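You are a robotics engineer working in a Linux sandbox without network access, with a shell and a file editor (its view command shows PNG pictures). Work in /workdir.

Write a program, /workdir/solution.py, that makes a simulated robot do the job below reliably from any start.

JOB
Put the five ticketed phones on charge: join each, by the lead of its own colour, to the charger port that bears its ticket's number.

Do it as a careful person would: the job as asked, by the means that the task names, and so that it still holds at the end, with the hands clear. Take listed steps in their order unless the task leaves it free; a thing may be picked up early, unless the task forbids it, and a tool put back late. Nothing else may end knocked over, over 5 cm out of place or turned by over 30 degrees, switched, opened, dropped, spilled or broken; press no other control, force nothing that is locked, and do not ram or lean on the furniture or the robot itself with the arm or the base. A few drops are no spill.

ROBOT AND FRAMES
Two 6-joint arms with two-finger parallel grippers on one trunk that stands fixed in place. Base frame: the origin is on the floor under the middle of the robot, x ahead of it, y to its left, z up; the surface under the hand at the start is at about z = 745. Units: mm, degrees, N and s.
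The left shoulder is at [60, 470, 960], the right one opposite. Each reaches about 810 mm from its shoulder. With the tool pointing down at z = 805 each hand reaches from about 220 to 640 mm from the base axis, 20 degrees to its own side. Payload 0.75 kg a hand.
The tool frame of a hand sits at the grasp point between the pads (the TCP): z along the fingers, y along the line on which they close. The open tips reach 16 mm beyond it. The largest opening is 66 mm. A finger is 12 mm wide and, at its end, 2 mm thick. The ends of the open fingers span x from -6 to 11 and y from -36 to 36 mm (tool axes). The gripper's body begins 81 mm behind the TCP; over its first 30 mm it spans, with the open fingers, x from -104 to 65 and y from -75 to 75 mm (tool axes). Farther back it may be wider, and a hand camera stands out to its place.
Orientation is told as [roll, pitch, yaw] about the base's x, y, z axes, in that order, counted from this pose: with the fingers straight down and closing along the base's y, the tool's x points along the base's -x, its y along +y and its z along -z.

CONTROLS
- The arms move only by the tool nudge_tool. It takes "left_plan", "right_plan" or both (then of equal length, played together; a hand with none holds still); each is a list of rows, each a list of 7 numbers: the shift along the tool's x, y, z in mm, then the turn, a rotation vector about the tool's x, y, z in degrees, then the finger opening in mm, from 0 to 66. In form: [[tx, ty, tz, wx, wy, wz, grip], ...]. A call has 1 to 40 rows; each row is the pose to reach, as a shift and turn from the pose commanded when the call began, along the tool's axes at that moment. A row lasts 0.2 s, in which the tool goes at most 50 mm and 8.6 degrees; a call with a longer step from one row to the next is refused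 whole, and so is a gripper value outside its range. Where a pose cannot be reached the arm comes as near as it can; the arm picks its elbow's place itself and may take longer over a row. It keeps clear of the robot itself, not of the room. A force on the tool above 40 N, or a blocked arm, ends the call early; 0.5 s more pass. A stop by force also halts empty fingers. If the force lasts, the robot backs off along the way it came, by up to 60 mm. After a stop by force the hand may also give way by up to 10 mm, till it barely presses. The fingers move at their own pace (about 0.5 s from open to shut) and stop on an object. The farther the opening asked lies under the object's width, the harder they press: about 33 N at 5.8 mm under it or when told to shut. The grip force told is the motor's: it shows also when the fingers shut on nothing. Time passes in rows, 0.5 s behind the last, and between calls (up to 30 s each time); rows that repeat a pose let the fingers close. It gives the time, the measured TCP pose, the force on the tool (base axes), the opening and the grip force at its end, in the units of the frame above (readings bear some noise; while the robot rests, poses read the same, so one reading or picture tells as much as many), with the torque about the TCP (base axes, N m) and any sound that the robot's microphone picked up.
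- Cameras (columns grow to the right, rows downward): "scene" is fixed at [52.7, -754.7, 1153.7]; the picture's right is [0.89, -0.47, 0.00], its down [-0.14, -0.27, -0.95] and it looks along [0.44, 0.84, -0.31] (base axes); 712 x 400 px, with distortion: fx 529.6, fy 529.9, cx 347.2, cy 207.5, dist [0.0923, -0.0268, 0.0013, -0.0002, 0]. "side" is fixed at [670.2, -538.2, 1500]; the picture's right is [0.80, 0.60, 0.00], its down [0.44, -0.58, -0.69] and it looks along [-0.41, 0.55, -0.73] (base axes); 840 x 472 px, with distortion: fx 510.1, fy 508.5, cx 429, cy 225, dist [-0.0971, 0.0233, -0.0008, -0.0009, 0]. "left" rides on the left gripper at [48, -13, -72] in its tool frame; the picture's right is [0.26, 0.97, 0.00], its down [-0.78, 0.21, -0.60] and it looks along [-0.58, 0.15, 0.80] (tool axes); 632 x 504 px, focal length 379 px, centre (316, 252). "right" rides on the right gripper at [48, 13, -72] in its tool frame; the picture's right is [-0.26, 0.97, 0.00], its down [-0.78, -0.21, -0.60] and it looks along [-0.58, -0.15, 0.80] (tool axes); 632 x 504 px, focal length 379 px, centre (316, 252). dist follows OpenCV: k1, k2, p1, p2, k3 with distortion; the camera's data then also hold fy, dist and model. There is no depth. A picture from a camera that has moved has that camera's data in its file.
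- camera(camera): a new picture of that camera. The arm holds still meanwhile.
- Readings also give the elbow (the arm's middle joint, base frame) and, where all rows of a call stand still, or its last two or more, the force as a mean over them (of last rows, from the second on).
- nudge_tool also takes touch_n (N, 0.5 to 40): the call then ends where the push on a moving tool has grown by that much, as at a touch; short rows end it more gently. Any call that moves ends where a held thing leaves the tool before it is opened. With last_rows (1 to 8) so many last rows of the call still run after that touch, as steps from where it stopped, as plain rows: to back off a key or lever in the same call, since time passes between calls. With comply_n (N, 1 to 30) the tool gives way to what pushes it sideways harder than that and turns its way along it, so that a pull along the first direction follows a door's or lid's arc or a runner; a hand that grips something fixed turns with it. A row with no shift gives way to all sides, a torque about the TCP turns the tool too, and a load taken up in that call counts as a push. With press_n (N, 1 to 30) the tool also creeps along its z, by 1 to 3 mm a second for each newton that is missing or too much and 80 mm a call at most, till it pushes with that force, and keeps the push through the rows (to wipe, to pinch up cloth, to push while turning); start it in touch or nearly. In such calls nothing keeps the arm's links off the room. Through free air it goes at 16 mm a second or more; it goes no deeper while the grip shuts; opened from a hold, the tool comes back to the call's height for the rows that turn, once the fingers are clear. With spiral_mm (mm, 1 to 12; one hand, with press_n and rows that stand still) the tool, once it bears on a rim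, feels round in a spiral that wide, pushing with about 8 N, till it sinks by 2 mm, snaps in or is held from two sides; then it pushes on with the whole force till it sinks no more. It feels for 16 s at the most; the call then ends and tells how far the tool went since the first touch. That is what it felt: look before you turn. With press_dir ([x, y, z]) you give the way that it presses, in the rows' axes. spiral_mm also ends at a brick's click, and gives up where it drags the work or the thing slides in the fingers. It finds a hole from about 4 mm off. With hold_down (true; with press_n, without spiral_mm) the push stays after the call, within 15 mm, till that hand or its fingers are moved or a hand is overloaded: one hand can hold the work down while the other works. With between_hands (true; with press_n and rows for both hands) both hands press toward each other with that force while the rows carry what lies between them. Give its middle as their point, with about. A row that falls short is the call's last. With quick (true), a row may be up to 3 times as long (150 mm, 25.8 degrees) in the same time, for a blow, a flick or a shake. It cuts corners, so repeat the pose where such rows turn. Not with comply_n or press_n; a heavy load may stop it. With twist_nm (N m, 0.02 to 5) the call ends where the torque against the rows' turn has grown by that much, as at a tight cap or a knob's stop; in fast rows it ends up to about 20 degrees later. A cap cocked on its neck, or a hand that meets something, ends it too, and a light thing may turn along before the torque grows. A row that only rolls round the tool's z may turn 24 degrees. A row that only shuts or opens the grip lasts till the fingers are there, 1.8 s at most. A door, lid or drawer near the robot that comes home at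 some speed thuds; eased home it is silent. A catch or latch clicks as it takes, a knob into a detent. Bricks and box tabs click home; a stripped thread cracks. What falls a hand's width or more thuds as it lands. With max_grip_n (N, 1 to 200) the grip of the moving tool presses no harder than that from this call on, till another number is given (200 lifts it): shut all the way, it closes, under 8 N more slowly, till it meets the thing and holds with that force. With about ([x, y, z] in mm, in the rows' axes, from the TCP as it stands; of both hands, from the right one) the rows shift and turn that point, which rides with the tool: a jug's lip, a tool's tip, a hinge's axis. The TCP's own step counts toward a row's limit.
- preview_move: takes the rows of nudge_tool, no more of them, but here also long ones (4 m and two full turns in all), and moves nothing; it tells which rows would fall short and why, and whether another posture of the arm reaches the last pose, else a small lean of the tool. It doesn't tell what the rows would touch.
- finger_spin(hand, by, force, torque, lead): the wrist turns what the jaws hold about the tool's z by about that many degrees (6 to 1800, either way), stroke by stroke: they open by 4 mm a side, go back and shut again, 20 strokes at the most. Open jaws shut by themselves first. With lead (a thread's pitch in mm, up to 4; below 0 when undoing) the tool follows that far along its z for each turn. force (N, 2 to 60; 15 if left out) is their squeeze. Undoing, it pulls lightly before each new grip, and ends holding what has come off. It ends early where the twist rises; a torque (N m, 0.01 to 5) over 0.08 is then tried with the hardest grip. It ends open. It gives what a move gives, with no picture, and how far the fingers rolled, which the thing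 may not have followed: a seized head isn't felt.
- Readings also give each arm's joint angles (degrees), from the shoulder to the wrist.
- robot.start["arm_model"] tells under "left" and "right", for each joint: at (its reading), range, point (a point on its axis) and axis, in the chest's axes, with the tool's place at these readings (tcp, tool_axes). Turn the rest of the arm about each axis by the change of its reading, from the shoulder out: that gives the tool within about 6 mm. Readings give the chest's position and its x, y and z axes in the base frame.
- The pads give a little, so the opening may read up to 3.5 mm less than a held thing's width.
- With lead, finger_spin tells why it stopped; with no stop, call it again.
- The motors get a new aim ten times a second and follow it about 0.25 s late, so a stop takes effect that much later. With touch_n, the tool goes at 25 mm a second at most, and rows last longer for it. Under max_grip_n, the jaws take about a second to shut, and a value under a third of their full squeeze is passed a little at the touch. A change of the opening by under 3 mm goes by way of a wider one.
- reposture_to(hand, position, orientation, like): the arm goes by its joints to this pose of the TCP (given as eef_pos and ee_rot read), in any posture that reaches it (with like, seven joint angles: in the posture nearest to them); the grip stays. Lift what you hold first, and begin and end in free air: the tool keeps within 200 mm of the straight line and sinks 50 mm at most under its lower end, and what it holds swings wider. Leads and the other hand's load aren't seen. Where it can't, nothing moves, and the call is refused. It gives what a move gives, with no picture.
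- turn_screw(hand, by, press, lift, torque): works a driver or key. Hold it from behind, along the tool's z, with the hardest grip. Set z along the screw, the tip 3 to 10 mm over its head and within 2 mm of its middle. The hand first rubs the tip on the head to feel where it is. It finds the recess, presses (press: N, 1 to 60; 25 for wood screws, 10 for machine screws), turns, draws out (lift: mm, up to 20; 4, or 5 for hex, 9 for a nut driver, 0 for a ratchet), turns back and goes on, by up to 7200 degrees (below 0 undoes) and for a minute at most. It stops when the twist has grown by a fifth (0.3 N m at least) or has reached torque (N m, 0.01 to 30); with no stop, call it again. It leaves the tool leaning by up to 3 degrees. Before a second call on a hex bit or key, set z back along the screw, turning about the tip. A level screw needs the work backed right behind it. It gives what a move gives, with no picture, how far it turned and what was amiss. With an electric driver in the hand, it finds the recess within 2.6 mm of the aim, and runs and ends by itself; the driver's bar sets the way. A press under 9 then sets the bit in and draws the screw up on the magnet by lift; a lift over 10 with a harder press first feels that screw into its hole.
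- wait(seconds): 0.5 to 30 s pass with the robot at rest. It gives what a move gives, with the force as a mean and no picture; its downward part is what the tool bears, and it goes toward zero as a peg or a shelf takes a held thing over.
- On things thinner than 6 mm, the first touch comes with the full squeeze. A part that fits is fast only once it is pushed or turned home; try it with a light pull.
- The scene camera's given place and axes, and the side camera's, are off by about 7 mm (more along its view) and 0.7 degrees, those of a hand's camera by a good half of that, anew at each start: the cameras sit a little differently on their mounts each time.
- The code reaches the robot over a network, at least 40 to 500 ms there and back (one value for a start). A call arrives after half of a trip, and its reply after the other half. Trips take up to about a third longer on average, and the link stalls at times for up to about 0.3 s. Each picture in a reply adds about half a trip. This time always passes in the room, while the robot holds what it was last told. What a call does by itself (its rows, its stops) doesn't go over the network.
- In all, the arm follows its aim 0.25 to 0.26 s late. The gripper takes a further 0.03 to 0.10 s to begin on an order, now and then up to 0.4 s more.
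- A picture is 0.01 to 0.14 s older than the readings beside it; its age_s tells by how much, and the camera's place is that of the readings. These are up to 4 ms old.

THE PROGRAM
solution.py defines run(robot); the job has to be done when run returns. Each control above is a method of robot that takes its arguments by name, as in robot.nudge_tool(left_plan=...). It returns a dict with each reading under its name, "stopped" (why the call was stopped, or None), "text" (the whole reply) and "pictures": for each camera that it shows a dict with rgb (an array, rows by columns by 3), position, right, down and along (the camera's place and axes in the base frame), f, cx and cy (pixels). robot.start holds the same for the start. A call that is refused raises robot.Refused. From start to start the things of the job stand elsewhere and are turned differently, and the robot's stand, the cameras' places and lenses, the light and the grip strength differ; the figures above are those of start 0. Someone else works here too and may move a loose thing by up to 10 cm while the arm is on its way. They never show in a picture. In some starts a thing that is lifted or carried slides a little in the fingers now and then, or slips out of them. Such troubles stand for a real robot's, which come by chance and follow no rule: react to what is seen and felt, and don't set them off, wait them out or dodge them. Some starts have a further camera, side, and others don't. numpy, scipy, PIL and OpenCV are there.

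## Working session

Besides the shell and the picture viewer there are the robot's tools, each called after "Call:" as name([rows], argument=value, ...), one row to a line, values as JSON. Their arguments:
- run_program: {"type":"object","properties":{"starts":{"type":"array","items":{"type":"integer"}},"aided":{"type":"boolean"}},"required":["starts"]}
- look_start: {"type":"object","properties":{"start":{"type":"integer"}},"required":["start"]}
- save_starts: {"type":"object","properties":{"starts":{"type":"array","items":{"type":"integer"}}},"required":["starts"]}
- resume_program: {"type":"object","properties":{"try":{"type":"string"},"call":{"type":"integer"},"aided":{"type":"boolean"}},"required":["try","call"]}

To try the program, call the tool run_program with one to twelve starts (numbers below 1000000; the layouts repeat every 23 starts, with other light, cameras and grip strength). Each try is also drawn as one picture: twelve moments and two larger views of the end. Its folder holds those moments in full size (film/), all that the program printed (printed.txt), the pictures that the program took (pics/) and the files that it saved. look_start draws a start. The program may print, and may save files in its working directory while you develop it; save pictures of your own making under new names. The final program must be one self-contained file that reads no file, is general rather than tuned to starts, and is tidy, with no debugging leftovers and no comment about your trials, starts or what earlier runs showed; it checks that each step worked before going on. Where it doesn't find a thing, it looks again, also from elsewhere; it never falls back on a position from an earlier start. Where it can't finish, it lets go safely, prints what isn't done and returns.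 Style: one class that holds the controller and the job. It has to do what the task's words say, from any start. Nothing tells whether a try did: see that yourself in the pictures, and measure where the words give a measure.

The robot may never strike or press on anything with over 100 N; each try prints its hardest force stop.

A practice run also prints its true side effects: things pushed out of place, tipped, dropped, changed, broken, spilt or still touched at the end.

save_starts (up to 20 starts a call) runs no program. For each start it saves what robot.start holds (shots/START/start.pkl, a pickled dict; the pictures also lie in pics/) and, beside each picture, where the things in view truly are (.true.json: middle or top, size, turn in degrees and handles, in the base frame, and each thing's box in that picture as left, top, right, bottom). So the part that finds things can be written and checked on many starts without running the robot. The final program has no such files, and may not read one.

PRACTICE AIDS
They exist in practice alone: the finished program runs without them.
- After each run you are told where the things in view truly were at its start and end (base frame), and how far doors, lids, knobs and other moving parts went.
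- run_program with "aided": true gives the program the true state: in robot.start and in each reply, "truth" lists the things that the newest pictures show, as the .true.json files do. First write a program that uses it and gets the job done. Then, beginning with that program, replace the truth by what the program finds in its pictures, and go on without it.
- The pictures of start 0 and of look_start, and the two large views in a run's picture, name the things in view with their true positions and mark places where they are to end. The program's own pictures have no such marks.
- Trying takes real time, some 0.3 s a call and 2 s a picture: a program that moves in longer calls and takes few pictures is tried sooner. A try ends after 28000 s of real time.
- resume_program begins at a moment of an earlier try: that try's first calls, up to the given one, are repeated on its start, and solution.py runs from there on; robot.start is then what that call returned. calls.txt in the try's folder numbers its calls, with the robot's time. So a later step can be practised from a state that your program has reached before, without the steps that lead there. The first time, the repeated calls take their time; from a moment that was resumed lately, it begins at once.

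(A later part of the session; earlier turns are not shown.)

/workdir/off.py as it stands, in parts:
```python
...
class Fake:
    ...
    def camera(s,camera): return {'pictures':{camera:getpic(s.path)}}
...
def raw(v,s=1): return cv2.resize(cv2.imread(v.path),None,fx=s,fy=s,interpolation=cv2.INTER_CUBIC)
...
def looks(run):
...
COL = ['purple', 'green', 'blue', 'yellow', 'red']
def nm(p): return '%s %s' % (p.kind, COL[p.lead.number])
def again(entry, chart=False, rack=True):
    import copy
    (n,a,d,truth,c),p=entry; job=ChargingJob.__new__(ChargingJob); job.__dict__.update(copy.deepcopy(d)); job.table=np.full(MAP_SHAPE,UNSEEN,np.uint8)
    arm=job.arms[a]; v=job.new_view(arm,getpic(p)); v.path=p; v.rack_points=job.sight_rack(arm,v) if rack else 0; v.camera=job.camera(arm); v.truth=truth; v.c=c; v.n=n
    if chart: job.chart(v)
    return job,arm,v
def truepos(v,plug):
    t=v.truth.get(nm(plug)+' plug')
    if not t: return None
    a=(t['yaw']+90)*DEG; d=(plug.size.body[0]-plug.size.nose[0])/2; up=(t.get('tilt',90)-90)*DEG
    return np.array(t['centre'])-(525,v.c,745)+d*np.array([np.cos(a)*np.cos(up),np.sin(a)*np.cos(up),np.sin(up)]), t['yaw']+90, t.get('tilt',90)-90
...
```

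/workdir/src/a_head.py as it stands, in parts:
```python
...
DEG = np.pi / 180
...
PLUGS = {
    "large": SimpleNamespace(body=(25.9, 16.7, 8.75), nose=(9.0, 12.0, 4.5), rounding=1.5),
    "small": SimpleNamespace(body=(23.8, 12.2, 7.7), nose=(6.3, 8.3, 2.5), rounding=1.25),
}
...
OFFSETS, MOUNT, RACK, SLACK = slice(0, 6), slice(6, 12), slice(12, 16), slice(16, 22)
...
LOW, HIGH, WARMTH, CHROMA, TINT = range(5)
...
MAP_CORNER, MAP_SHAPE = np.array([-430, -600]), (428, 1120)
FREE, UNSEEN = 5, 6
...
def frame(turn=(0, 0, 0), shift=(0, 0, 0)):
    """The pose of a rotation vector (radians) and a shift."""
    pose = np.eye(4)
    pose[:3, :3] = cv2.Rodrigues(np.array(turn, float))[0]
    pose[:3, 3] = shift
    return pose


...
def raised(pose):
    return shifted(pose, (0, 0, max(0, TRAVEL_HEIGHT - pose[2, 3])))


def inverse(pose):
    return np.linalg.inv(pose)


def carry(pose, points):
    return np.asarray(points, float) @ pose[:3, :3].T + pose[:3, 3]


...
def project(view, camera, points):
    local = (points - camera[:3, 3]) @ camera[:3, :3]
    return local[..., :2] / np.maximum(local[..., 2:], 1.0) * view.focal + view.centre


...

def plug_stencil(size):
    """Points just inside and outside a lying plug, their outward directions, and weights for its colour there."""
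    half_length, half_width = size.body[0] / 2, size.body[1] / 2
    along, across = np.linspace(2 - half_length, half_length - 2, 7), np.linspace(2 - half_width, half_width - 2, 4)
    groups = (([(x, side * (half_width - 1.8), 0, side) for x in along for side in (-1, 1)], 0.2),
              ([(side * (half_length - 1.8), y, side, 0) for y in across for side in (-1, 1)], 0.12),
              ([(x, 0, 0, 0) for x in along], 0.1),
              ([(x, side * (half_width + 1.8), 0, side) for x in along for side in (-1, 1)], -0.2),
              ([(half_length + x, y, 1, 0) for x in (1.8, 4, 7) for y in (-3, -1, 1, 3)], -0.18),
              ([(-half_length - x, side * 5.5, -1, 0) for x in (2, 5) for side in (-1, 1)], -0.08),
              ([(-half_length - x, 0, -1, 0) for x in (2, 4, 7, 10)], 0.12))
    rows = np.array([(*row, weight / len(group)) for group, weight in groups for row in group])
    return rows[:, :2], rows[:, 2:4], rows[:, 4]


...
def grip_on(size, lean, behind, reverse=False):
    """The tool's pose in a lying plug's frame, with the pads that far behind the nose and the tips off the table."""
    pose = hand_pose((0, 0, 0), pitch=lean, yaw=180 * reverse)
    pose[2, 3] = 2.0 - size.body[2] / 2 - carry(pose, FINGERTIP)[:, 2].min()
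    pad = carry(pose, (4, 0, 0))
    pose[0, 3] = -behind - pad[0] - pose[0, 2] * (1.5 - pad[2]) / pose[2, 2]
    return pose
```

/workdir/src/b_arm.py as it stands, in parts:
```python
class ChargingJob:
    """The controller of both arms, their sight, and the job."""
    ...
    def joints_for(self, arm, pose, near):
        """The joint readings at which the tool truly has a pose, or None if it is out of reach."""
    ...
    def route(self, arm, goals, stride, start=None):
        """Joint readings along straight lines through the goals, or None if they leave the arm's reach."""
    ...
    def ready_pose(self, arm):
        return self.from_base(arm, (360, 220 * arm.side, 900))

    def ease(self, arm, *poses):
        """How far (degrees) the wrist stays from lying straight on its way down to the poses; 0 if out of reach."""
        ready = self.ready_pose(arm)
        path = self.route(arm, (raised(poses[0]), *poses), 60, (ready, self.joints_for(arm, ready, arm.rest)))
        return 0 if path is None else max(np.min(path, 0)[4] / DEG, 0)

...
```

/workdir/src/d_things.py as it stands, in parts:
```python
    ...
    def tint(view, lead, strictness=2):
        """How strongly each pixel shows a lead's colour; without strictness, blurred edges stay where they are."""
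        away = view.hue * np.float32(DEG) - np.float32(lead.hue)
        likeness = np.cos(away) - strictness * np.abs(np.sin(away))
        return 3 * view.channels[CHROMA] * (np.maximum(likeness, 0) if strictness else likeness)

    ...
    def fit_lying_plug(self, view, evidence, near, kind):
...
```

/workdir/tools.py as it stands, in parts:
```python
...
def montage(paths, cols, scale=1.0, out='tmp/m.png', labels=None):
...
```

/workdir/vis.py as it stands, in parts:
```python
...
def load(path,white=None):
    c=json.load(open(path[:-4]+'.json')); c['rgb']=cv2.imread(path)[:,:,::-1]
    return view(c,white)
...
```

```bash
cd /workdir && grep -h -B20 "FEED left large purple \[0. 0.\] from \[-1.7" runs/015_start*/notes.txt | cut -c1-170; for s in 0 1 2 7 9 10; do echo == $s; grep -E "^CK|SETBACK| leg | spot " runs/015_start$s/notes.txt | cut -c1-130; done
```

```text
     trim to [-4.1  0.  40. ] off [-0.6 -0.1  0.6]
  #47 l t99 [-29.1  -0.3  54.7] [  0.8 -32.4   1.4] want [-18  32 -47] miss [ -9   0 -13  19  14 -23] F [-2.3  3.1  0. ] w 16.1 j5 45 
     trim to [-2.3  0.  40. ] off [0.6 0.5 0.4]
      #48 tip [-0.4 -0.6  0.3] F [-3.3  1.6  1.3] M [-20. -40. -40.] e [-0.3  0.6  0.   0.2 -0.6 -0.1] w 16.1
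      #49 tip [ 0.7 -1.8 -0. ] F [-3.6  2.9  1.4] M [30. 50. 50.] e [-0.4  0.7 -0.2  0.4 -0.4 -0.2] w 16.1
      #50 tip [ 0.8 -1.8 -0. ] F [ 1.  -2.9 -0.1] M [ 50. -40. -50.] e [-0.5 -1.   0.7  0.4 -0.2 -0.2] w 16.1
      #51 tip [ 1.  -0.6  0. ] F [ 1.8 -3.7 -0.1] M [  0. -20.   0.] e [-0.8 -0.9  0.4  0.1  0.3 -0.2] w 16.1
      #52 tip [1.1 1.  0.2] F [-5.6  2.   0.8] M [-70.  40.   0.] e [-1.2  0.5 -0.1 -0.2 -0.1 -0.1] w 16.1
      #53 tip [2.  0.6 0. ] F [-6.6  1.5  0.2] M [-40.  60.  30.] e [-1.5  0.5 -0.4 -0.4 -0.1 -0.2] w 16.1
      #54 tip [ 2.7  0.5 -0.1] F [-6.8  2.4 -0.8] M [-30.  30.  10.] e [-1.5  0.4 -0.4 -0.2 -0.3 -0.2] w 16.1
      #55 tip [ 3.8 -0.   0.2] F [-7.3  3.6  0.8] M [-40.  30.  40.] e [-1.5  0.4 -0.1 -0.4 -0.6  0.1] w 16.1
      #56 tip [ 4.1 -0.2  0.2] F [-7.2  4.1  2.1] M [90. 10. 90.] e [-1.5  0.5 -0.4 -0.6 -0.7  0.3] w 16.1
      #57 tip [ 4.6 -0.2  0. ] F [-8.8  3.8 -0.1] M [ 30. 180.  60.] e [-2.   0.5 -0.8 -0.7 -0.6 -0.2] w 16.1
      #58 tip [ 4.8 -0.2 -0. ] F [-9.   3.   1.1] M [ 80. 170.  70.] e [-2.   0.5 -0.7 -0.5 -0.5 -0.5] w 16.1
      #59 tip [ 5.1 -0.1 -0. ] F [-10.3   1.8   1.5] M [110.  70. 110.] e [-2.4  0.5 -0.9 -0.8 -0.6 -0.1] w 16.1
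      #60 tip [ 5.5 -0.1 -0.1] F [-12.6   2.7   0.2] M [ 50. 220.  30.] e [-2.9  0.4 -1.  -1.2 -0.7  0.1] w 16.1
      #61 tip [ 7.7  0.2 -0. ] F [-10.2   2.6  -2.3] M [  0. 260.  20.] e [-3.2  0.2 -0.9 -1.2 -0.7 -0.1] w 16.1
    heard 62 ['heard: snap']
      #62 tip [9.1 0.2 0.1] F [-10.7   2.   -2.4] M [  0. 250.  40.] e [-3.2  0.3 -1.  -1.1 -0.5 -0.1] w 16.1
      #63 tip [ 9.2 -0.3  0. ] F [ 1.9 -1.8  2.5] M [ 80. -30.  80.] e [ 0.  -0.1  0.2  0.4 -0.  -0.2] w 16.1
 FEED left large purple [0. 0.] from [-1.7  0.5  0.4] to [ 9.2 -0.3  0. ] SNAP depth 9.1 calls 16
== 0
CK 26 t46 ADVANCE large green
 leg left direct cost 0.1 grip 0.1 [-17.4   0.   16.4] [  0. -33.   0.] 30.7 cpu 0.2
CK 64 t121 ADVANCE large blue
 leg left relay cost 3.3 grip 0.1 [-17.4   0.   16.4] [  0. -33.   0.] 30.7 cpu 5.6
 spot [-40.  -14.7   4.4] [0. 0. 0.] cpu 0.2
CK 82 t164 ADVANCE large blue
 leg right direct cost 0.1 grip 0.1 [-17.4   0.   16.4] [  0. -33.   0.] 30.7 cpu 0.2
CK 124 t228 ADVANCE small blue
 leg left relay cost 3.3 grip 0.1 [-17.8   0.   17. ] [  0. -33.   0.] 26.2 cpu 5.4
 spot [-40.  -14.6   3.8] [0. 0. 0.] cpu 0.2
CK 142 t273 ADVANCE small blue
 leg right direct cost 0.1 grip 0.1 [-17.8   0.   17. ] [  0. -33.   0.] 26.2 cpu 0.1
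SETBACK small blue RuntimeError('the plug no longer lies where it lay')
CK 149 t291 ADVANCE large red
 leg right direct cost 0.4 grip 0.4 [-17.4   0.   16.4] [  0. -33.   0.] 24.7 cpu 0.1
CK 195 t356 ADVANCE small red
SETBACK small red RuntimeError('not found quickly')
CK 202 t374 ADVANCE large purple
 leg right direct cost 0.3 grip 0.1 [-17.4   0.   16.4] [  0. -33.   0.] 30.7 cpu 0.3
CK 245 t444 ADVANCE large yellow
== 1
CK 26 t41 ADVANCE large green
 leg left direct cost 0.2 grip 0.1 [-17.4   0.   16.4] [  0. -33.   0.] 30.7 cpu 0.2
CK 66 t113 ADVANCE large red
 leg left direct cost 0.1 grip 0.1 [-17.4   0.   16.4] [  0. -33.   0.] 30.7 cpu 0.1
CK 109 t167 ADVANCE small red
 leg left direct cost 0.5 grip 0.3 [-15.3   0.   16.9] [  0. -25.   0.] 26.2 cpu 0.9
CK 149 t223 ADVANCE large purple
 leg left direct cost 4.4 grip 4.4 [-20.9   0.   16.4] [  0. -33.   0.] 30.7 cpu 0.2
CK 192 t286 ADVANCE small green
 leg left relay cost 3.3 grip 0.1 [-17.8   0.   17. ] [  0. -33.   0.] 26.2 cpu 4.6
 spot [-140.  -110.3    3.8] [0. 0. 0.] cpu 0.3
SETBACK small green RuntimeError('the plug no longer lies where it lay')
CK 200 t307 ADVANCE large blue
 leg left direct cost 0.1 grip 0.1 [-17.4   0.   16.4] [  0. -33.   0.] 30.7 cpu 0.2
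CK 239 t360 ADVANCE large yellow
 leg right relay cost 3.7 grip 0.1 [-17.4   0.   16.4] [  0. -33.   0.] 30.7 cpu 8.3
 spot [-140.  -114.5    4.4] [0. 0. 0.] cpu 0.2
CK 255 t402 ADVANCE large yellow
 leg left direct cost 0.1 grip 0.1 [-17.4   0.   16.4] [  0. -33.   0.] 30.7 cpu 0.1
CK 258 t410 ADVANCE small yellow
 leg right relay cost 3.3 grip 0.1 [-17.8   0.   17. ] [  0. -33.   0.] 26.2 cpu 7.9
 spot [-130.   -64.4    3.8] [0. 0. 0.] cpu 0.3
CK 274 t454 ADVANCE large yellow
== 2
CK 26 t46 ADVANCE large green
 leg left direct cost 0.1 grip 0.1 [-17.4   0.   16.4] [  0. -33.   0.] 30.7 cpu 0.2
CK 66 t124 ADVANCE large yellow
 leg right relay cost 3.5 grip 0.3 [-15.    0.   16.4] [  0. -25.   0.] 30.7 cpu 5.8
 spot [-50.  -32.4   4.4] [0. 0. 0.] cpu 0.1
CK 82 t167 ADVANCE large yellow
 leg right relay cost 3.3 grip 0.1 [-17.4   0.   16.4] [  0. -33.   0.] 30.7 cpu 9.0
 spot [-50.  -32.6   4.4] [0. 0. 0.] cpu 0.3
CK 99 t221 ADVANCE large yellow
 leg right relay cost 3.3 grip 0.1 [-17.4   0.   16.4] [  0. -33.   0.] 30.7 cpu 7.4
 spot [-50.  -32.7   4.4] [0. 0. 0.] cpu 0.1
CK 117 t272 ADVANCE large yellow
 leg right relay cost 3.3 grip 0.1 [-17.4   0.   16.4] [  0. -33.   0.] 30.7 cpu 5.6
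 spot [-50.  -32.8   4.4] [0. 0. 0.] cpu 0.2
CK 134 t319 ADVANCE small purple
 leg right direct cost 0.1 grip 0.1 [-17.8   0.   17. ] [  0. -33.   0.] 26.2 cpu 0.2
CK 209 t420 ADVANCE small yellow
 leg right relay cost 3.3 grip 0.1 [-17.8   0.   17. ] [  0. -33.   0.] 26.2 cpu 6.2
 spot [-90.    6.9   3.8] [0. 0. 0.] cpu 0.1
CK 228 t464 ADVANCE small yellow
== 7
CK 26 t50 ADVANCE large green
 leg left direct cost 0.1 grip 0.1 [-17.4   0.   16.4] [  0. -33.   0.] 30.7 cpu 0.1
CK 71 t135 ADVANCE large red
 leg left direct cost 0.1 grip 0.1 [-17.4   0.   16.4] [  0. -33.   0.] 30.7 cpu 0.1
CK 111 t196 ADVANCE large purple
 leg right relay cost 3.6 grip 0.4 [-17.4   0.   16.4] [  0. -33.   0.] 30.7 cpu 7.0
 spot [-100.    20.5    4.4] [0. 0. 0.] cpu 2.4
SETBACK large purple RuntimeError('the right hand cannot reach that far')
 spot [-90.   12.6   4.4] [0. 0. 0.] cpu 0.3
CK 130 t250 ADVANCE small green
 leg left relay cost 3.3 grip 0.1 [-17.8   0.   17. ] [  0. -33.   0.] 26.2 cpu 4.8
 spot [-110.   -91.8    3.8] [0. 0. 0.] cpu 0.1
CK 148 t295 ADVANCE small green
SETBACK small green RuntimeError('not found quickly')
CK 155 t313 ADVANCE large blue
 leg left direct cost 0.3 grip 0.1 [-17.4   0.   16.4] [  0. -33.   0.] 30.7 cpu 0.2
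CK 195 t382 ADVANCE large yellow
 leg right relay cost 3.3 grip 0.1 [-17.4   0.   16.4] [  0. -33.   0.] 30.7 cpu 8.6
 spot [-170.   -98.5    4.4] [0. 0. 0.] cpu 0.5
CK 213 t434 ADVANCE large yellow
== 9
CK 26 t45 ADVANCE large purple
 leg left direct cost 0.1 grip 0.1 [-17.4   0.   16.4] [  0. -33.   0.] 30.7 cpu 0.2
CK 66 t122 ADVANCE large red
 leg left direct cost 0.1 grip 0.1 [-17.4   0.   16.4] [  0. -33.   0.] 30.7 cpu 0.1
CK 106 t181 ADVANCE large green
 leg left direct cost 0.1 grip 0.1 [-17.4   0.   16.4] [  0. -33.   0.] 30.7 cpu 0.1
CK 146 t240 ADVANCE small green
 leg left relay cost 3.3 grip 0.1 [-17.8   0.   17. ] [  0. -33.   0.] 26.2 cpu 6.6
 spot [-100.  -104.9    3.8] [0. 0. 0.] cpu 0.1
CK 163 t280 ADVANCE small green
SETBACK small green RuntimeError('not found quickly')
CK 170 t296 ADVANCE large yellow
 leg right relay cost 3.6 grip 0.3 [-15.    0.   16.4] [  0. -25.   0.] 30.7 cpu 8.7
 spot [-150.  -132.6    4.4] [  0.   0. -20.] cpu 1.8
CK 187 t345 ADVANCE large yellow
 leg right relay cost 3.4 grip 0.1 [-17.4   0.   16.4] [  0. -33.   0.] 30.7 cpu 9.0
 spot [-150.  -132.6    4.4] [  0.   0. -20.] cpu 2.5
CK 205 t393 ADVANCE large yellow
 leg right relay cost 3.3 grip 0.1 [-17.4   0.   16.4] [  0. -33.   0.] 30.7 cpu 8.1
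 spot [-150.  -122.6    4.4] [  0.   0. -20.] cpu 2.0
CK 222 t438 ADVANCE large yellow
== 10
CK 26 t46 ADVANCE large blue
 leg left direct cost 0.7 grip 0.1 [-17.4   0.   16.4] [  0. -33.   0.] 30.7 cpu 0.8
CK 64 t122 ADVANCE small blue
 leg left direct cost 0.1 grip 0.1 [-17.8   0.   17. ] [  0. -33.   0.] 26.2 cpu 0.1
SETBACK small blue RuntimeError('the plug did not go into its hole')
 spot [-110.  -119.3    3.8] [0. 0. 0.] cpu 0.2
CK 194 t284 ADVANCE large red
 leg left direct cost 0.1 grip 0.1 [-17.4   0.   16.4] [  0. -33.   0.] 30.7 cpu 0.1
CK 233 t339 ADVANCE large green
 leg left direct cost 0.8 grip 0.6 [-13.    0.   16.1] [  0. -18.   0.] 30.7 cpu 1.7
CK 273 t396 ADVANCE small red
 leg left direct cost 0.6 grip 0.6 [-13.2   0.   16.6] [  0. -18.   0.] 26.2 cpu 0.8
CK 304 t443 ADVANCE large purple
```

```bash
cd /workdir && cat tools.py; cat > f0.py <<'E'
from off import *
ims=[]
for run,ns in (('015_start0',(142,149,195)),('015_start1',(192,200)),('015_start7',(148,)),('015_start9',(163,))):
    L=looks(run)
    for n in ns:
        k=[m for m in L if m>n][0] if n not in (149,200) else max(m for m in L if m<=n)
        job,arm,v=again(L[k]); im=raw(v); cv2.putText(im,'%s #%d'%(run,k),(5,20),0,.7,(255,255,255),2); ims.append(im)
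        print(run,k,[(nm(p),truepos(v,p)) for p in job.plugs if not p.seated and truepos(v,p)])
montage(ims,3)
E
python f0.py
```

```text
import cv2, numpy as np, sys
def montage(paths, cols, scale=1.0, out='tmp/m.png', labels=None):
    ims=[cv2.imread(p) if isinstance(p,str) else p for p in paths]
    ims=[cv2.resize(i,None,fx=scale,fy=scale,interpolation=cv2.INTER_AREA if scale<1 else cv2.INTER_CUBIC) for i in ims]
    h=max(i.shape[0] for i in ims); w=max(i.shape[1] for i in ims)
    rows=(len(ims)+cols-1)//cols
    M=np.zeros((rows*h,cols*w,3),np.uint8)
    for k,i in enumerate(ims):
        r,c=divmod(k,cols); M[r*h:r*h+i.shape[0],c*w:c*w+i.shape[1]]=i
        if labels: cv2.putText(M,str(labels[k]),(c*w+4,r*h+16),0,0.55,(0,255,255),2)
    cv2.imwrite(out,M)
def zoom(path,x0,y0,x1,y1,s,grid=20,gain=1.0):
    im=cv2.imread(path) if isinstance(path,str) else path
    M=np.array([[s,0,-x0*s+0],[0,s,-y0*s+0]],float)
    z=cv2.warpAffine(im,M,(int((x1-x0)*s),int((y1-y0)*s)),flags=cv2.INTER_CUBIC)
    z=np.clip(z*gain,0,255).astype(np.uint8)
    if grid:
        for x in range((x0//grid+1)*grid,x1,grid):
            cv2.line(z,(int((x-x0)*s),0),(int((x-x0)*s),8),(0,255,255),1); cv2.putText(z,str(x),(int((x-x0)*s)+2,20),0,0.4,(0,255,255),1)
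        for y in range((y0//grid+1)*grid,y1,grid):
            cv2.line(z,(0,int((y-y0)*s)),(8,int((y-y0)*s)),(0,255,255),1); cv2.putText(z,str(y),(10,int((y-y0)*s)+4),0,0.4,(0,255,255),1)
    return z
015_start0 145 [('large purple', (array([-111.01,  -98.25,    4.  ]), 19.0, 0)), ('small purple', (array([-101.73, -142.15,    3.69]), 19.0, -2)), ('small green', (array([-48.01, 104.27,   4.  ]), 37.0, 0)), ('small blue', (array([-48.31, -16.74,   5.85]), 268.0, -1)), ('large yellow', (array([ -56.41, -246.7 ,    4.  ]), -26.0, 0)), ('small yellow', (array([ -84.01, -290.56,    4.  ]), -24.0, 0)), ('large red', (array([-96.65,  16.32,   4.  ]), 9.0, 0)), ('small red', (array([-88.38, -34.48,   4.  ]), 10.0, 0))]
015_start0 147 [('large purple', (array([-111.01,  -98.25,    4.  ]), 19.0, 0)), ('small purple', (array([-101.73, -142.15,    3.69]), 19.0, -2)), ('small green', (array([-48.01, 104.27,   4.  ]), 37.0, 0)), ('small blue', (array([-48.31, -16.74,   5.85]), 268.0, -1)), ('large yellow', (array([ -56.41, -246.7 ,    4.  ]), -26.0, 0)), ('small yellow', (array([ -84.01, -290.56,    4.  ]), -24.0, 0)), ('large red', (array([-96.65,  16.32,   4.  ]), 9.0, 0)), ('small red', (array([-88.38, -34.48,   4.  ]), 10.0, 0))]
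015_start0 197 [('large purple', (array([-111.01,  -98.25,    4.  ]), 19.0, 0)), ('small purple', (array([-101.73, -142.15,    3.69]), 19.0, -2)), ('small green', (array([-66.58, 102.05,   4.  ]), 67.0, 0)), ('small blue', (array([-29.22,  27.49,   4.39]), 39.0, -4)), ('large yellow', (array([ -56.41, -246.7 ,    4.  ]), -26.0, 0)), ('small yellow', (array([ -84.01, -290.56,    4.  ]), -24.0, 0)), ('small red', (array([-87.68, -34.3 ,   4.  ]), 18.0, 0))]
015_start1 194 [('small purple', (array([-106.61, -113.73,    4.  ]), 266.0, 0)), ('small green', (array([-58.47,  42.97,   4.  ]), 13.0, 0)), ('large blue', (array([-108.22,  256.3 ,    4.  ]), 23.0, 0)), ('small blue', (array([-87.95, 208.42,   4.  ]), 23.0, 0)), ('large yellow', (array([ -94.92, -293.53,    4.  ]), 17.0, 0)), ('small yellow', (array([ -79.63, -343.44,    4.  ]), 17.0, 0))]
015_start1 198 [('small purple', (array([-106.61, -113.73,    4.  ]), 266.0, 0)), ('small green', (array([-58.47,  42.97,   4.  ]), 13.0, 0)), ('large blue', (array([-108.22,  256.3 ,    4.  ]), 23.0, 0)), ('small blue', (array([-87.95, 208.42,   4.  ]), 23.0, 0)), ('large yellow', (array([ -94.92, -293.53,    4.  ]), 17.0, 0)), ('small yellow', (array([ -79.63, -343.44,    4.  ]), 17.0, 0))]
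015_start7 151 [('large purple', (array([-94.64,  14.18,   4.71]), 8.0, -2)), ('small purple', (array([ -29.25, -130.15,    4.  ]), -1.0, 0)), ('small green', (array([-107.83, -100.14,    6.  ]), -21.0, 0)), ('large blue', (array([-59.76, 291.35,   4.  ]), 31.0, 0)), ('small blue', (array([-42.27, 242.11,   4.  ]), 28.0, 0)), ('large yellow', (array([ -56.57, -265.59,    4.  ]), -4.0, 0)), ('small yellow', (array([ -60.27, -317.61,    4.  ]), -4.0, 0)), ('small red', (array([-91.51, -47.88,   4.  ]), 14.0, 0))]
015_start9 166 [('small purple', (array([-55.59, -86.41,   4.  ]), -16.0, 0)), ('small green', (array([ -98.83, -107.98,    6.  ]), 35.0, 0)), ('large blue', (array([-119.57,  233.41,    4.  ]), -4.0, 0)), ('small blue', (array([-124.27,  181.39,    4.  ]), -4.0, 0)), ('large yellow', (array([ -37.73, -271.24,    4.  ]), 12.0, 0)), ('small yellow', (array([ -27.44, -322.18,    4.  ]), 12.0, 0)), ('small red', (array([-103.92,  -12.71,    4.  ]), 46.0, 0))]
```

View /workdir/tmp/m.png

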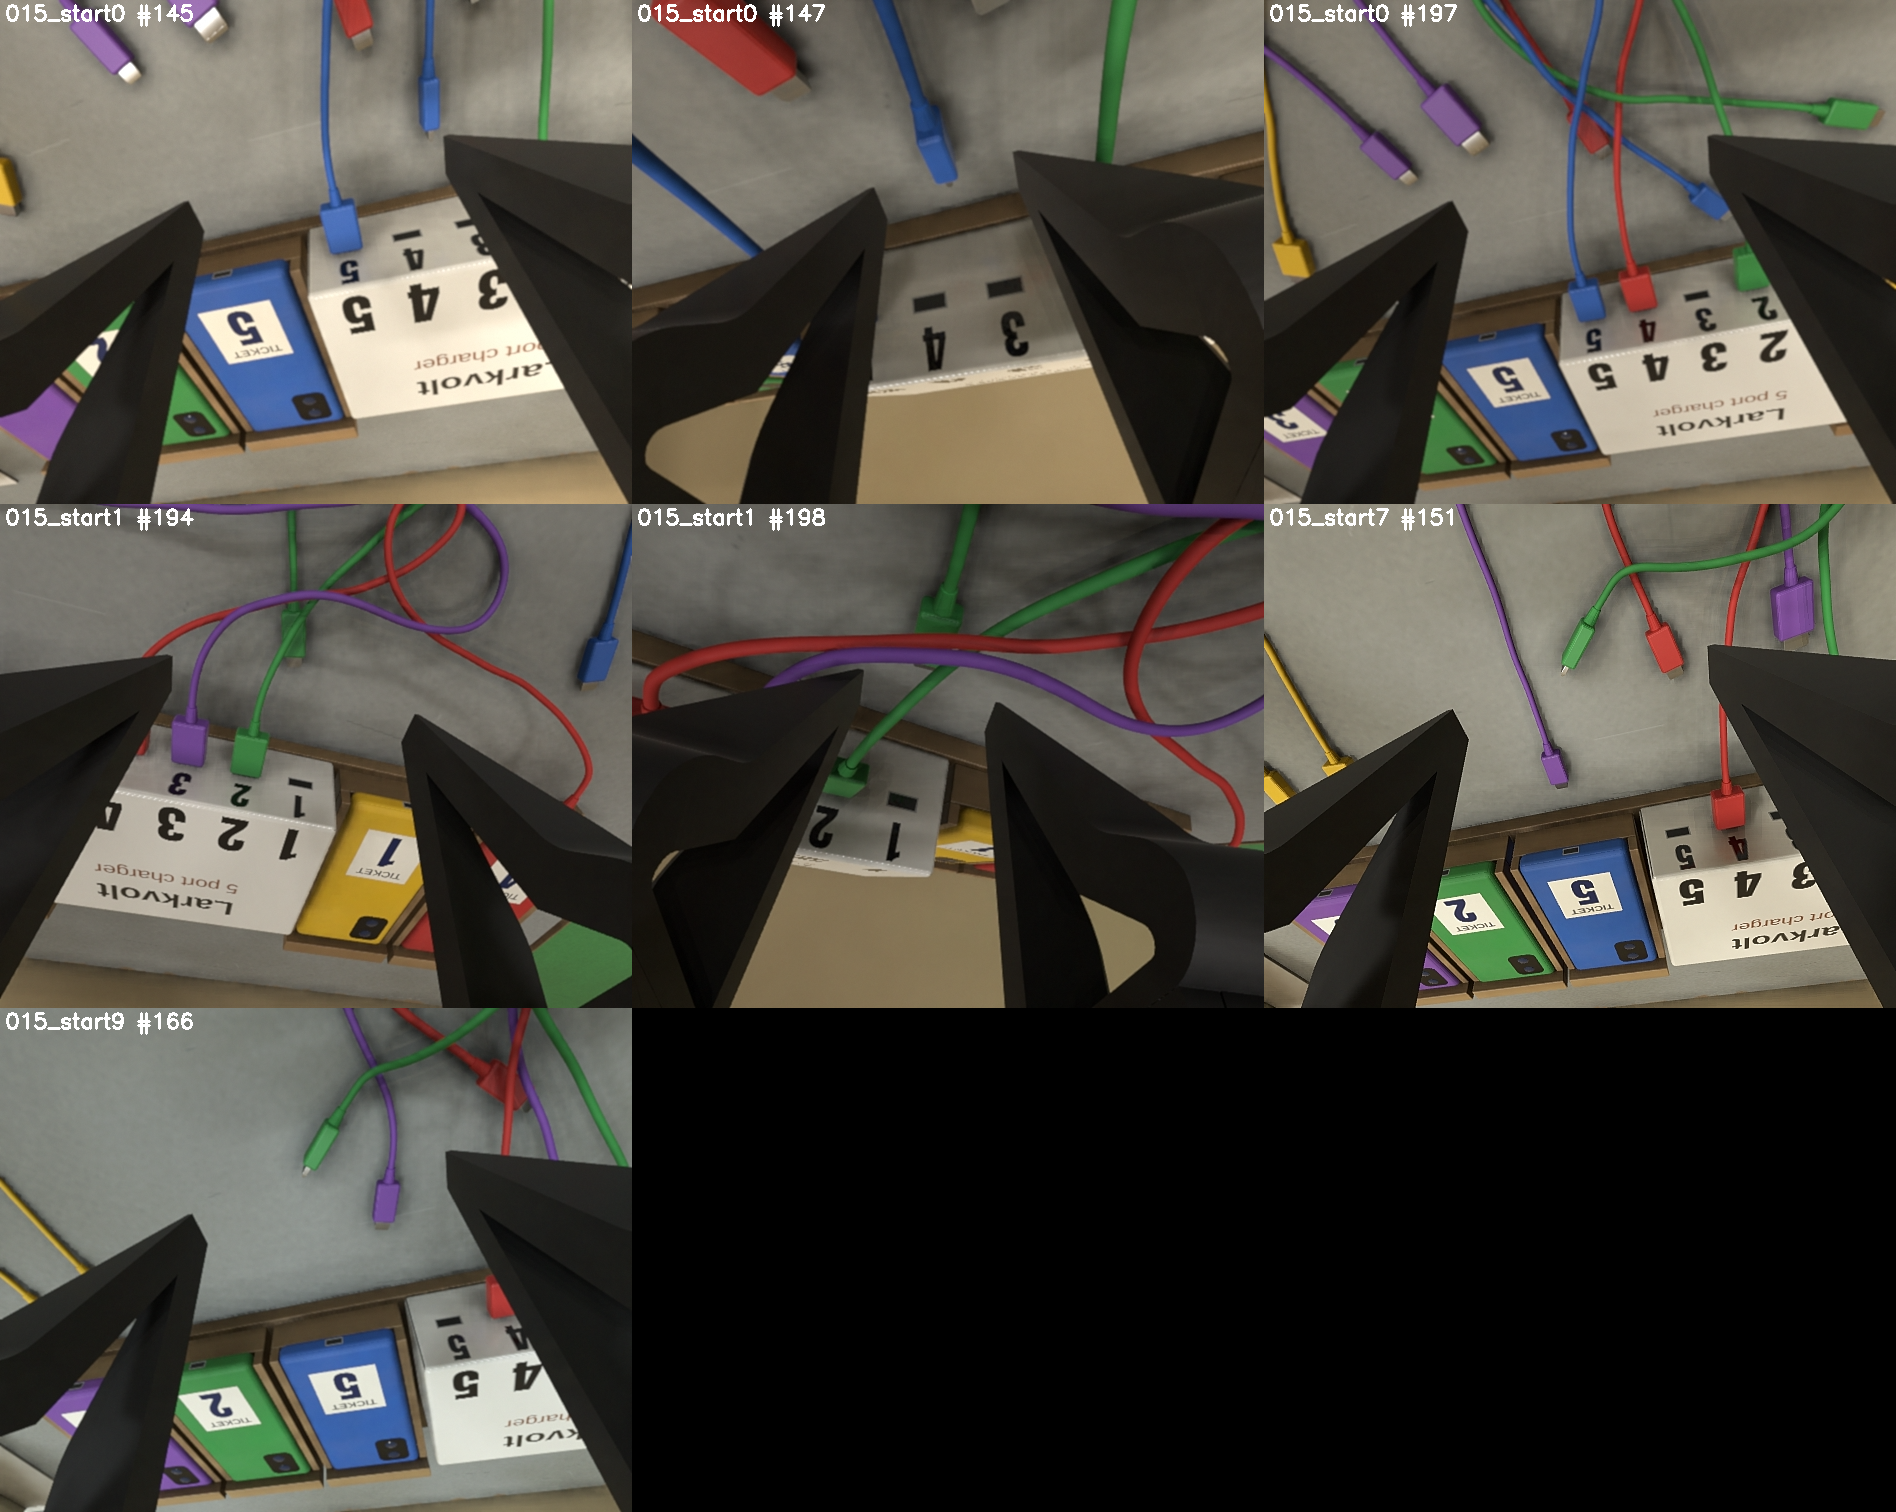

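```bash
cd /workdir && grep -h -E "^CK|found| spot " runs/015_start2/notes.txt runs/015_start9/notes.txt runs/015_start1/notes.txt| grep -A3 -E "ADVANCE (large|small) yellow" | grep -v "^--" | cut -c1-150; cat > f1.py <<'E'
from off import *
job=ChargingJob(Fake(0)); arm=job.arms[0]; arm.state[RACK]=525,0,745,0
print(arm.limits.T/DEG)
for lean in (-33,-18,0):
  for hd in (-90,-45,0,30,60,90):
    row=[]
    for x in (280,330,380,430,480):
        y=200; last=None
        while y>-300:
            P=frame((0,0,hd*DEG),(x-525,y,4))@grip_on(PLUGS['large'],lean,12.5)
            e=job.ease(arm,P)
            if e<=10: break
            last=y; y-=10
        row.append(last)
    print(lean,hd,row)
for lean in (-40,-33,-25,-18,-10):
    y=300
    while job.ease(arm,frame(shift=(3,y,40))@grip_on(PLUGS['large'],lean,12.5))>8: y-=5
    y2=200
    while job.ease(arm,frame(shift=(3,y2,40))@grip_on(PLUGS['large'],lean,12.5))>8 and y2<600: y2+=5
    print('insert',lean,y,y2)
E
time python f1.py
```

```text
CK 66 t124 ADVANCE large yellow
 found large yellow [ -33.1 -299.4    4.6] [-0.2  0.3  5.4] q 0.82 TRUE [ -33.6 -299.3    4. ] yaw 5.0 tilt 90
 spot [-50.  -32.4   4.4] [0. 0. 0.] cpu 0.1
CK 82 t167 ADVANCE large yellow
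 found large yellow [-48.9 -21.5   4.6] [-0.9  0.7 36.7] q 0.82 TRUE [-49.3 -21.9   5. ] yaw 37.0 tilt 90
 spot [-50.  -32.6   4.4] [0. 0. 0.] cpu 0.3
CK 99 t221 ADVANCE large yellow
 found large yellow [-48.9 -26.1   3.5] [-0.8 -0.1 37.3] q 0.81 TRUE [-49.3 -25.8   4. ] yaw 38.0 tilt 90
 spot [-50.  -32.7   4.4] [0. 0. 0.] cpu 0.1
CK 117 t272 ADVANCE large yellow
 found large yellow [-49.4 -29.4   3.4] [-0.8 -0.2 35.8] q 0.76 TRUE [-50.2 -30.    4. ] yaw 36.0 tilt 90
 spot [-50.  -32.8   4.4] [0. 0. 0.] cpu 0.2
CK 134 t319 ADVANCE small purple
CK 209 t420 ADVANCE small yellow
 found small yellow [ -29.8 -354.3    3.3] [  0.6  -0.1 -36.4] q 0.77 TRUE [ -30.  -354.3    4. ] yaw -37.0 tilt 90
 spot [-90.    6.9   3.8] [0. 0. 0.] cpu 0.1
CK 228 t464 ADVANCE small yellow
CK 26 t45 ADVANCE large purple
 found large purple [-52.5 -33.    4. ] [ 0.2  0.  -3.9] q 0.92 TRUE [-53.6 -32.6   4. ] yaw -4.0 tilt 90
CK 66 t122 ADVANCE large red
CK 170 t296 ADVANCE large yellow
 found large yellow [ -37.7 -271.2    4.7] [-0.8  0.7 11.4] q 0.79 TRUE [ -37.7 -271.2    4. ] yaw 12.0 tilt 90
 spot [-150.  -132.6    4.4] [  0.   0. -20.] cpu 1.8
CK 187 t345 ADVANCE large yellow
 found large yellow [-136.3 -119.8    3. ] [-1.4 -0.5 26.5] q 0.85 TRUE [-137.4 -119.3    4. ] yaw 26.0 tilt 90
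 spot [-150.  -132.6    4.4] [  0.   0. -20.] cpu 2.5
CK 205 t393 ADVANCE large yellow
 found large yellow [-141.3 -122.     3.3] [-0.9 -0.4 25.6] q 0.77 TRUE [-142.3 -122.4    4. ] yaw 25.0 tilt 90
 spot [-150.  -122.6    4.4] [  0.   0. -20.] cpu 2.0
CK 222 t438 ADVANCE large yellow
CK 26 t41 ADVANCE large green
 found large green [-53.3  94.    4.8] [ 0.3  0.6 -5.2] q 0.83 TRUE [-52.6  94.1   4. ] yaw -6.0 tilt 90
CK 66 t113 ADVANCE large red
CK 239 t360 ADVANCE large yellow
 found large yellow [ -94.9 -293.8    4.8] [-0.9  0.9 17.1] q 0.84 TRUE [ -94.9 -293.5    4. ] yaw 17.0 tilt 90
 spot [-140.  -114.5    4.4] [0. 0. 0.] cpu 0.2
CK 255 t402 ADVANCE large yellow
 found large yellow [-137.2 -104.2    4.4] [-0.8  1.  31.9] q 0.83 TRUE [-136.8 -104.5    4. ] yaw 32.0 tilt 90
CK 258 t410 ADVANCE small yellow
 found small yellow [ -78.6 -347.5    3.8] [  0.2   0.  -21.6] q 0.90 TRUE [ -78.9 -347.3    4. ] yaw -22.0 tilt 90
 spot [-130.   -64.4    3.8] [0. 0. 0.] cpu 0.3
CK 274 t454 ADVANCE large yellow
[[-175.  175.]
 [-104.   70.]
 [   2.  178.]
 [-175.  175.]
 [-105.  126.]
 [-175.  175.]]
-33 -90 [-200, -180, -150, -110, -70]
-33 -45 [None, None, None, None, None]
-33 0 [-110, -100, -80, -60, -40]
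-33 30 [-40, -30, -10, 10, 40]
-33 60 [20, 30, 50, 80, 110]
-33 90 [50, 80, 110, 140, 190]
-18 -90 [-150, -130, -100, -70, -20]
-18 -45 [None, -130, -110, -80, -50]
-18 0 [-100, -90, -70, -40, -10]
-18 30 [-60, -50, -30, 0, 30]
-18 60 [-30, -10, 20, 50, 80]
-18 90 [0, 20, 50, 80, 130]
0 -90 [-90, -70, -40, 0, 40]
0 -45 [-90, -70, -40, 0, 40]
0 0 [-80, -60, -30, 0, 40]
0 30 [-80, -60, -30, 10, 50]
0 60 [-70, -50, -20, 10, 50]
0 90 [-70, -50, -20, 20, 60]
insert -40 -35 400
insert -33 -25 395
insert -25 -5 600
insert -18 15 600
insert -10 40 600
real	1m35.040s
user	1m34.365s
sys	0m0.216s
```

```bash
cd /workdir && cat > f2.py <<'E'
from off import *
job=ChargingJob(Fake(0)); arm=job.arms[0]; arm.state[RACK]=525,0,745,0
print(arm.pivots, arm.axes, carry(inverse(arm.home),arm.pivots), np.linalg.norm(np.diff(arm.pivots,axis=0),axis=1))
for lean,hd,x,y in ((-33,0,280,-110),(-33,0,480,-40),(-33,90,480,190),(0,0,380,-30),(-33,-90,280,-200),(-33,0,380,-40)):
    P=frame((0,0,hd*DEG),(x-525,y,4))@grip_on(PLUGS['large'],lean,12.5)
    ready=job.ready_pose(arm); t=time.time(); path=job.route(arm,(raised(P),P),60,(ready,job.joints_for(arm,ready,arm.rest)))
    w=carry(P,carry(inverse(arm.home),arm.pivots[4]))+(525,0,745)
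    print(len(path),time.time()-t,path[-1]/DEG,np.linalg.norm(w-arm.pivots[1]),np.linalg.norm(w-arm.pivots[0]))
E
python f2.py; python - <<'E'
import sys; sys.path.insert(0,'/workdir')
from off import *
for run in ('015_start10','015_start1','015_start2'):
    L=looks(run); last={}
    for n,(e,p) in L.items():
        for k,t in e[3].items():
            if 'phone' in k and 'holder' not in k:
                c=tuple(t['centre'])
                if last.get(k)!=c:
                    if k in last: print(run,n,k,last[k],c)
                    last[k]=c
E
```

```text
[[  60.29  469.99  912.  ]
 [  60.29  469.99  960.1 ]
 [ 165.17  329.17 1210.5 ]
 [ 284.23  169.24 1195.  ]
 [ 343.82   89.23 1187.3 ]
 [ 342.22   91.13 1082.6 ]] [[ 0.    0.   -1.  ]
 [ 0.8   0.6   0.  ]
 [ 0.8   0.6   0.  ]
 [-0.6   0.8   0.08]
 [ 0.8   0.6  -0.  ]
 [ 0.01 -0.02  1.  ]] [[ 281.38  374.3    86.25]
 [ 282.06  375.15   38.16]
 [ 180.06  239.33 -216.16]
 [  60.     79.78 -205.19]
 [  -0.08   -0.05 -199.75]
 [   0.04   -0.01  -95.02]] [ 48.1  305.82 199.98 100.06 104.73]
8 0.04169464111328125 [ 80.83  67.65  39.01 -34.58  71.11  91.66] 588.1538174680737 587.9056807279338
8 0.04001355171203613 [ 60.07  68.02  38.26 -32.88  60.28  73.28] 589.0996390261784 588.8519008466226
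18 0.07065200805664062 [ 44.05  66.4   41.58 -23.13  95.78 136.56] 584.7070501083275 584.4574500135054
7 0.060211896896362305 [58.09 65.09 38.33  0.04 76.6  58.04] 589.0182559373698 591.1969089771628
18 0.11577463150024414 [ 67.99  67.27  39.79  17.31  43.24 -31.55] 587.1391627370119 586.8905970020533
8 0.03505253791809082 [ 69.21  56.23  62.53 -38.35  55.05  90.01] 546.1952045322017 545.9279969775141
015_start10 100 blue phone (600.0, 25.0, 785.0) (599.0, 25.0, 785.0)
015_start10 117 blue phone (599.0, 25.0, 785.0) (600.0, 24.0, 785.0)
015_start10 119 blue phone (600.0, 24.0, 785.0) (596.0, 25.0, 785.0)
015_start10 134 blue phone (596.0, 25.0, 785.0) (600.0, 25.0, 785.0)
015_start10 136 blue phone (600.0, 25.0, 785.0) (599.0, 25.0, 785.0)
015_start10 157 blue phone (599.0, 25.0, 785.0) (600.0, 25.0, 785.0)
015_start10 159 blue phone (600.0, 25.0, 785.0) (596.0, 25.0, 785.0)
015_start10 177 blue phone (596.0, 25.0, 785.0) (600.0, 25.0, 785.0)
015_start2 166 purple phone (600.0, -255.0, 785.0) (586.0, -255.0, 785.0)
015_start2 184 purple phone (586.0, -255.0, 785.0) (600.0, -255.0, 785.0)
015_start2 186 purple phone (600.0, -255.0, 785.0) (585.0, -255.0, 785.0)
015_start2 207 purple phone (585.0, -255.0, 785.0) (600.0, -255.0, 785.0)
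```

```bash
cd /workdir && cat > f3.py <<'E'
from off import *
import collections
rows=[]
for run in sorted(glob.glob('runs/01[345]_*')):
    run=run.split('/')[1]; L=looks(run); cnt=0
    for n,((_,a,d,truth,c),p) in L.items():
        arm=d['arms'][a]
        if not d['plugs'] or arm.held: continue
        job=ChargingJob.__new__(ChargingJob); job.__dict__.update(d); cam=job.camera(arm)
        rows.append((run,n,cam[2,3]))
        cnt+=1
    print(run,len(L),cnt)
z=np.array([r[2] for r in rows]); print(len(rows),np.histogram(z,[0,80,120,160,220,400]))
E
python f3.py; python - <<'E'
import sys; sys.path.insert(0,'/workdir')
from off import *
L=looks('015_start7'); e=L[151][0]; print(e[3])
E
```

```text
013_start0 562 523
013_start1 711 628
013_start10 471 407
013_start2 587 533
014_start0 22 2
014_start2 22 2
015_start0 49 19
015_start1 54 20
015_start10 52 10
015_start2 48 19
015_start7 45 18
015_start9 49 21
2202 (array([  85,   95,   29, 1993,    0]), array([  0,  80, 120, 160, 220, 400]))
{'red lead': {'name': 'red lead', 'centre': [355.0, 28.0, 753.0], 'corners': [[493.0, 23.0, 784.0], [289.0, 69.0, 747.0], [272.0, 15.0, 747.0], [493.0, 23.0, 784.0]], 'top_z': 784.0}, 'large red plug': {'name': 'large red plug', 'centre': [516.0, 24.0, 785.0], 'size': [17.0, 9.0, 35.0], 'yaw': -89.0, 'tilt': 92, 'foot_top_z': [779.0, 790.0]}, 'small red plug': {'name': 'small red plug', 'centre': [425.0, 5.0, 749.0], 'size': [12.0, 8.0, 30.0], 'yaw': -76.0, 'tilt': 90, 'foot_top_z': [745.0, 753.0]}, 'yellow lead': {'name': 'yellow lead', 'centre': [332.0, -226.0, 747.0], 'corners': [[437.0, -208.0, 749.0], [250.0, -197.0, 747.0], [250.0, -243.0, 747.0], [435.0, -260.0, 749.0]], 'top_z': 749.0}, 'large yellow plug': {'name': 'large yellow plug', 'centre': [460.0, -210.0, 749.0],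 'size': [17.0, 9.0, 35.0], 'yaw': -94.0, 'tilt': 90, 'foot_top_z': [745.0, 754.0]}, 'small yellow plug': {'name': 'small yellow plug', 'centre': [456.0, -262.0, 749.0], 'size': [12.0, 8.0, 30.0], 'yaw': -94.0, 'tilt': 90, 'foot_top_z': [745.0, 753.0]}, 'blue lead': {'name': 'blue lead', 'centre': [358.0, 253.0, 747.0], 'corners': [[457.0, 283.0, 749.0], [438.0, 330.0, 749.0], [280.0, 233.0, 747.0], [309.0, 188.0, 747.0]], 'top_z': 749.0}, 'large blue plug': {'name': 'large blue plug', 'centre': [458.0, 342.0, 749.0], 'size': [17.0, 9.0, 35.0], 'yaw': -59.0, 'tilt': 90, 'foot_top_z': [745.0, 754.0]}, 'small blue plug': {'name': 'small blue plug', 'centre': [475.0, 293.0, 749.0], 'size': [12.0, 8.0, 30.0], 'yaw': -62.0, 'tilt': 90, 'foot_top_z': [745.0, 753.0]}, 'green lead': {'name': 'green lead', 'centre': [374.0, 61.0, 769.0], 'corners': [[493.0, 85.0, 784.0], [326.0, 94.0, 748.0], [298.0, 76.0, 762.0], [393.0, -28.0, 751.0]], 'top_z': 785.0}, 'large green plug': {'name': 'large green plug', 'centre': [516.0, 86.0, 785.0], 'size': [17.0, 9.0, 35.0], 'yaw': -89.0, 'tilt': 92, 'foot_top_z': [779.0, 790.0]}, 'small green plug': {'name': 'small green plug', 'centre': [409.0, -42.0, 751.0], 'size': [12.0, 8.0, 30.0], 'yaw': -111.0, 'tilt': 90, 'foot_top_z': [745.0, 758.0]}, 'purple lead': {'name': 'purple lead', 'centre': [333.0, -26.0, 749.0], 'corners': [[466.0, -75.0, 749.0], [398.0, 65.0, 751.0], [270.0, 8.0, 750.0], [259.0, -59.0, 747.0]], 'top_z': 751.0}, 'large purple plug': {'name': 'large purple plug', 'centre': [422.0, 68.0, 750.0], 'size': [17.0, 9.0, 35.0], 'yaw': -82.0, 'tilt': 88, 'foot_top_z': [745.0, 755.0]}, 'small purple plug': {'name': 'small purple plug', 'centre': [487.0, -75.0, 749.0], 'size': [12.0, 8.0, 30.0], 'yaw': -91.0, 'tilt': 90, 'foot_top_z':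 [745.0, 753.0]}, 'blue phone': {'name': 'blue phone', 'centre': [600.0, -75.0, 785.0], 'size': [72.0, 150.0, 14.0], 'yaw': -90.0, 'tilt': 0, 'foot_top_z': [778.0, 792.0]}}
```

```bash
cd /workdir && cat > f4.py <<'E'
# builds a test set of top views
from off import *
import collections, random
random.seed(0)
SET=[]
for run in sorted(glob.glob('runs/01[35]_*')):
    run=run.split('/')[1]; L=looks(run); groups=collections.defaultdict(list); state={}
    for n,((_,a,d,truth,c),p) in L.items():
        arm=d['arms'][a]; state.update(truth)
        if not d['plugs'] or arm.held: continue
        job=ChargingJob.__new__(ChargingJob); job.__dict__.update(d); cam=job.camera(arm)
        if cam[2,3]<150: continue
        v=SimpleNamespace(focal=379.,centre=np.array([316,252.]),truth=truth,c=c)
        for i,pl in enumerate(job.plugs):
            pl.size=PLUGS[pl.kind]
            t=truepos(v,pl)
            if pl.seated: continue
            if t is not None:
                if t[0][2]>25: continue
                m=t[0]-12*np.array([np.cos(t[1]*DEG),np.sin(t[1]*DEG),0])
                u=project(v,cam,m[None])[0]
                if 60<u[0]<570 and 40<u[1]<200 or 230<u[0]<410 and 40<u[1]<380:
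                    groups[(i,)+tuple(np.round(t[0]/4))].append((n,u))
            elif COL[pl.lead.number]+' lead' in truth: groups[('neg',i,n//400)].append((n,None))
    for k,g in groups.items():
        random.shuffle(g)
        for n,u in g[:2 if k[0]!='neg' else 3]: SET.append((run,n,k[1] if k[0]=='neg' else k[0],k[0]!='neg'))
    print(run,len(groups),len(SET))
out=[]; cache={}
for run in sorted({s[0] for s in SET}):
    L=looks(run)
    for n in sorted({s[1] for s in SET if s[0]==run}):
        e=L[n]
        for p in e[0][2]['plugs']: p.size=PLUGS[p.kind]
        job,arm,v=again(e)
        a=e[0][1]; d={k:x for k,x in job.__dict__.items() if k!='table'}
        out.append((run,n,((n,a,d,e[0][3],e[0][4]),e[1]),[(s[2],s[3]) for s in SET if s[:2]==(run,n)]))
pickle.dump(out,open('tmp/set.pkl','wb')); print(len(out),sum(s[3] for s in SET),sum(not s[3] for s in SET))
E
time python f4.py
```

```text
013_start0 32 53
013_start1 42 111
013_start10 41 172
013_start2 49 244
015_start0 14 266
015_start1 16 287
015_start10 9 298
015_start2 16 322
015_start7 16 346
015_start9 14 366
249 366 0
real	1m41.654s
user	1m38.839s
sys	0m0.963s
```

```bash
cd /workdir && cp -r src tmp/src_015 && python - <<'E'
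import re
p='src/a_head.py'; s=open(p).read()
s=s.replace('''def plug_stencil(size):''','''def on_edge(size):
    """The size of a plug that lies on its narrow side."""
    body, nose = (tuple(np.array(box)[[0, 2, 1]]) for box in (size.body, size.nose))
    return SimpleNamespace(body=body, nose=nose, rounding=size.rounding)


def plug_stencil(size):''')
s=s.replace('''[(x, side * (half_width - 1.8), 0, side)''','''[(x, side * (half_width - 1.3), 0, side)''')
s=s.replace('''np.linspace(2 - half_width, half_width - 2, 4)''','''np.linspace(1.5 - half_width, half_width - 1.5, 4)''')
open(p,'w').write(s)
E
cat > f5.py <<'E'
from off import *
S=pickle.load(open('tmp/set.pkl','rb')); part=int(sys.argv[1]); R=[]
for si,(run,n,e,items) in enumerate(S):
    if si%2!=part: continue
    job,arm,v=again(e,chart=True,rack=False)
    for ln in {job.plugs[i].lead.number for i,_ in items}:
        lead=job.leads[ln]; loose=[p for p in job.plugs if p.lead is lead and not p.seated]
        evidence = np.float32(v.table == ln) - np.float32(v.table == FREE)
        bulk = cv2.GaussianBlur(np.maximum(evidence, 0), (0, 0), 4.5) - cv2.blur(np.maximum(evidence, 0), (61, 61))
        evidence = cv2.GaussianBlur(evidence, (0, 0), 0.8); v.channels[TINT] = job.tint(v, lead)
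        places=[]
        for _ in range(6):
            cell = np.unravel_index(bulk.argmax(), MAP_SHAPE)
            if bulk[cell] < 0.33: break
            places.append((cell+MAP_CORNER,bulk[cell])); cv2.circle(bulk, np.int32(cell[::-1]), 14, 0, -1)
        T={}
        for p in job.plugs:
            if p.lead is lead and (t:=truepos(v,p)) is not None and not p.seated:
                m=t[0]-12*np.array([np.cos(t[1]*DEG),np.sin(t[1]*DEG),0]); z=v.truth[nm(p)+' plug']['foot_top_z']
                T[p.kind]=(m,t[1],t[2],z[1]-z[0],z[0]-745,[i for i,_ in items if job.plugs[i] is p])
                if T[p.kind][5]: places.append((m[:2]+np.random.randn(2)*2,-1))
        for pi,(near,b) in enumerate(places):
            for kind in PLUGS:
                for edge in (0,1):
                    PLUGS['x']=on_edge(PLUGS[kind]) if edge else PLUGS[kind]
                    f=job.fit_lying_plug(v,evidence,near,'x'); del PLUGS['x']
                    R.append(dict(si=si,ln=ln,pi=pi,b=b,kind=kind,edge=edge,pose=f.pose,score=getattr(f,'score',0),share=getattr(f,'share',0),agree=getattr(f,'agreeing',0),T=T,loose=[p.kind for p in loose])) if 1 else 0
pickle.dump(R,open('tmp/r%d.pkl'%part,'wb'))
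E
sed -i 's/for kind in PLUGS:$/for kind in ("large","small"):/' f5.py; time (OMP_NUM_THREADS=1 python f5.py 0 & OMP_NUM_THREADS=1 python f5.py 1; wait)
```

```text
real	4m8.703s
user	7m2.428s
sys	1m6.483s
```

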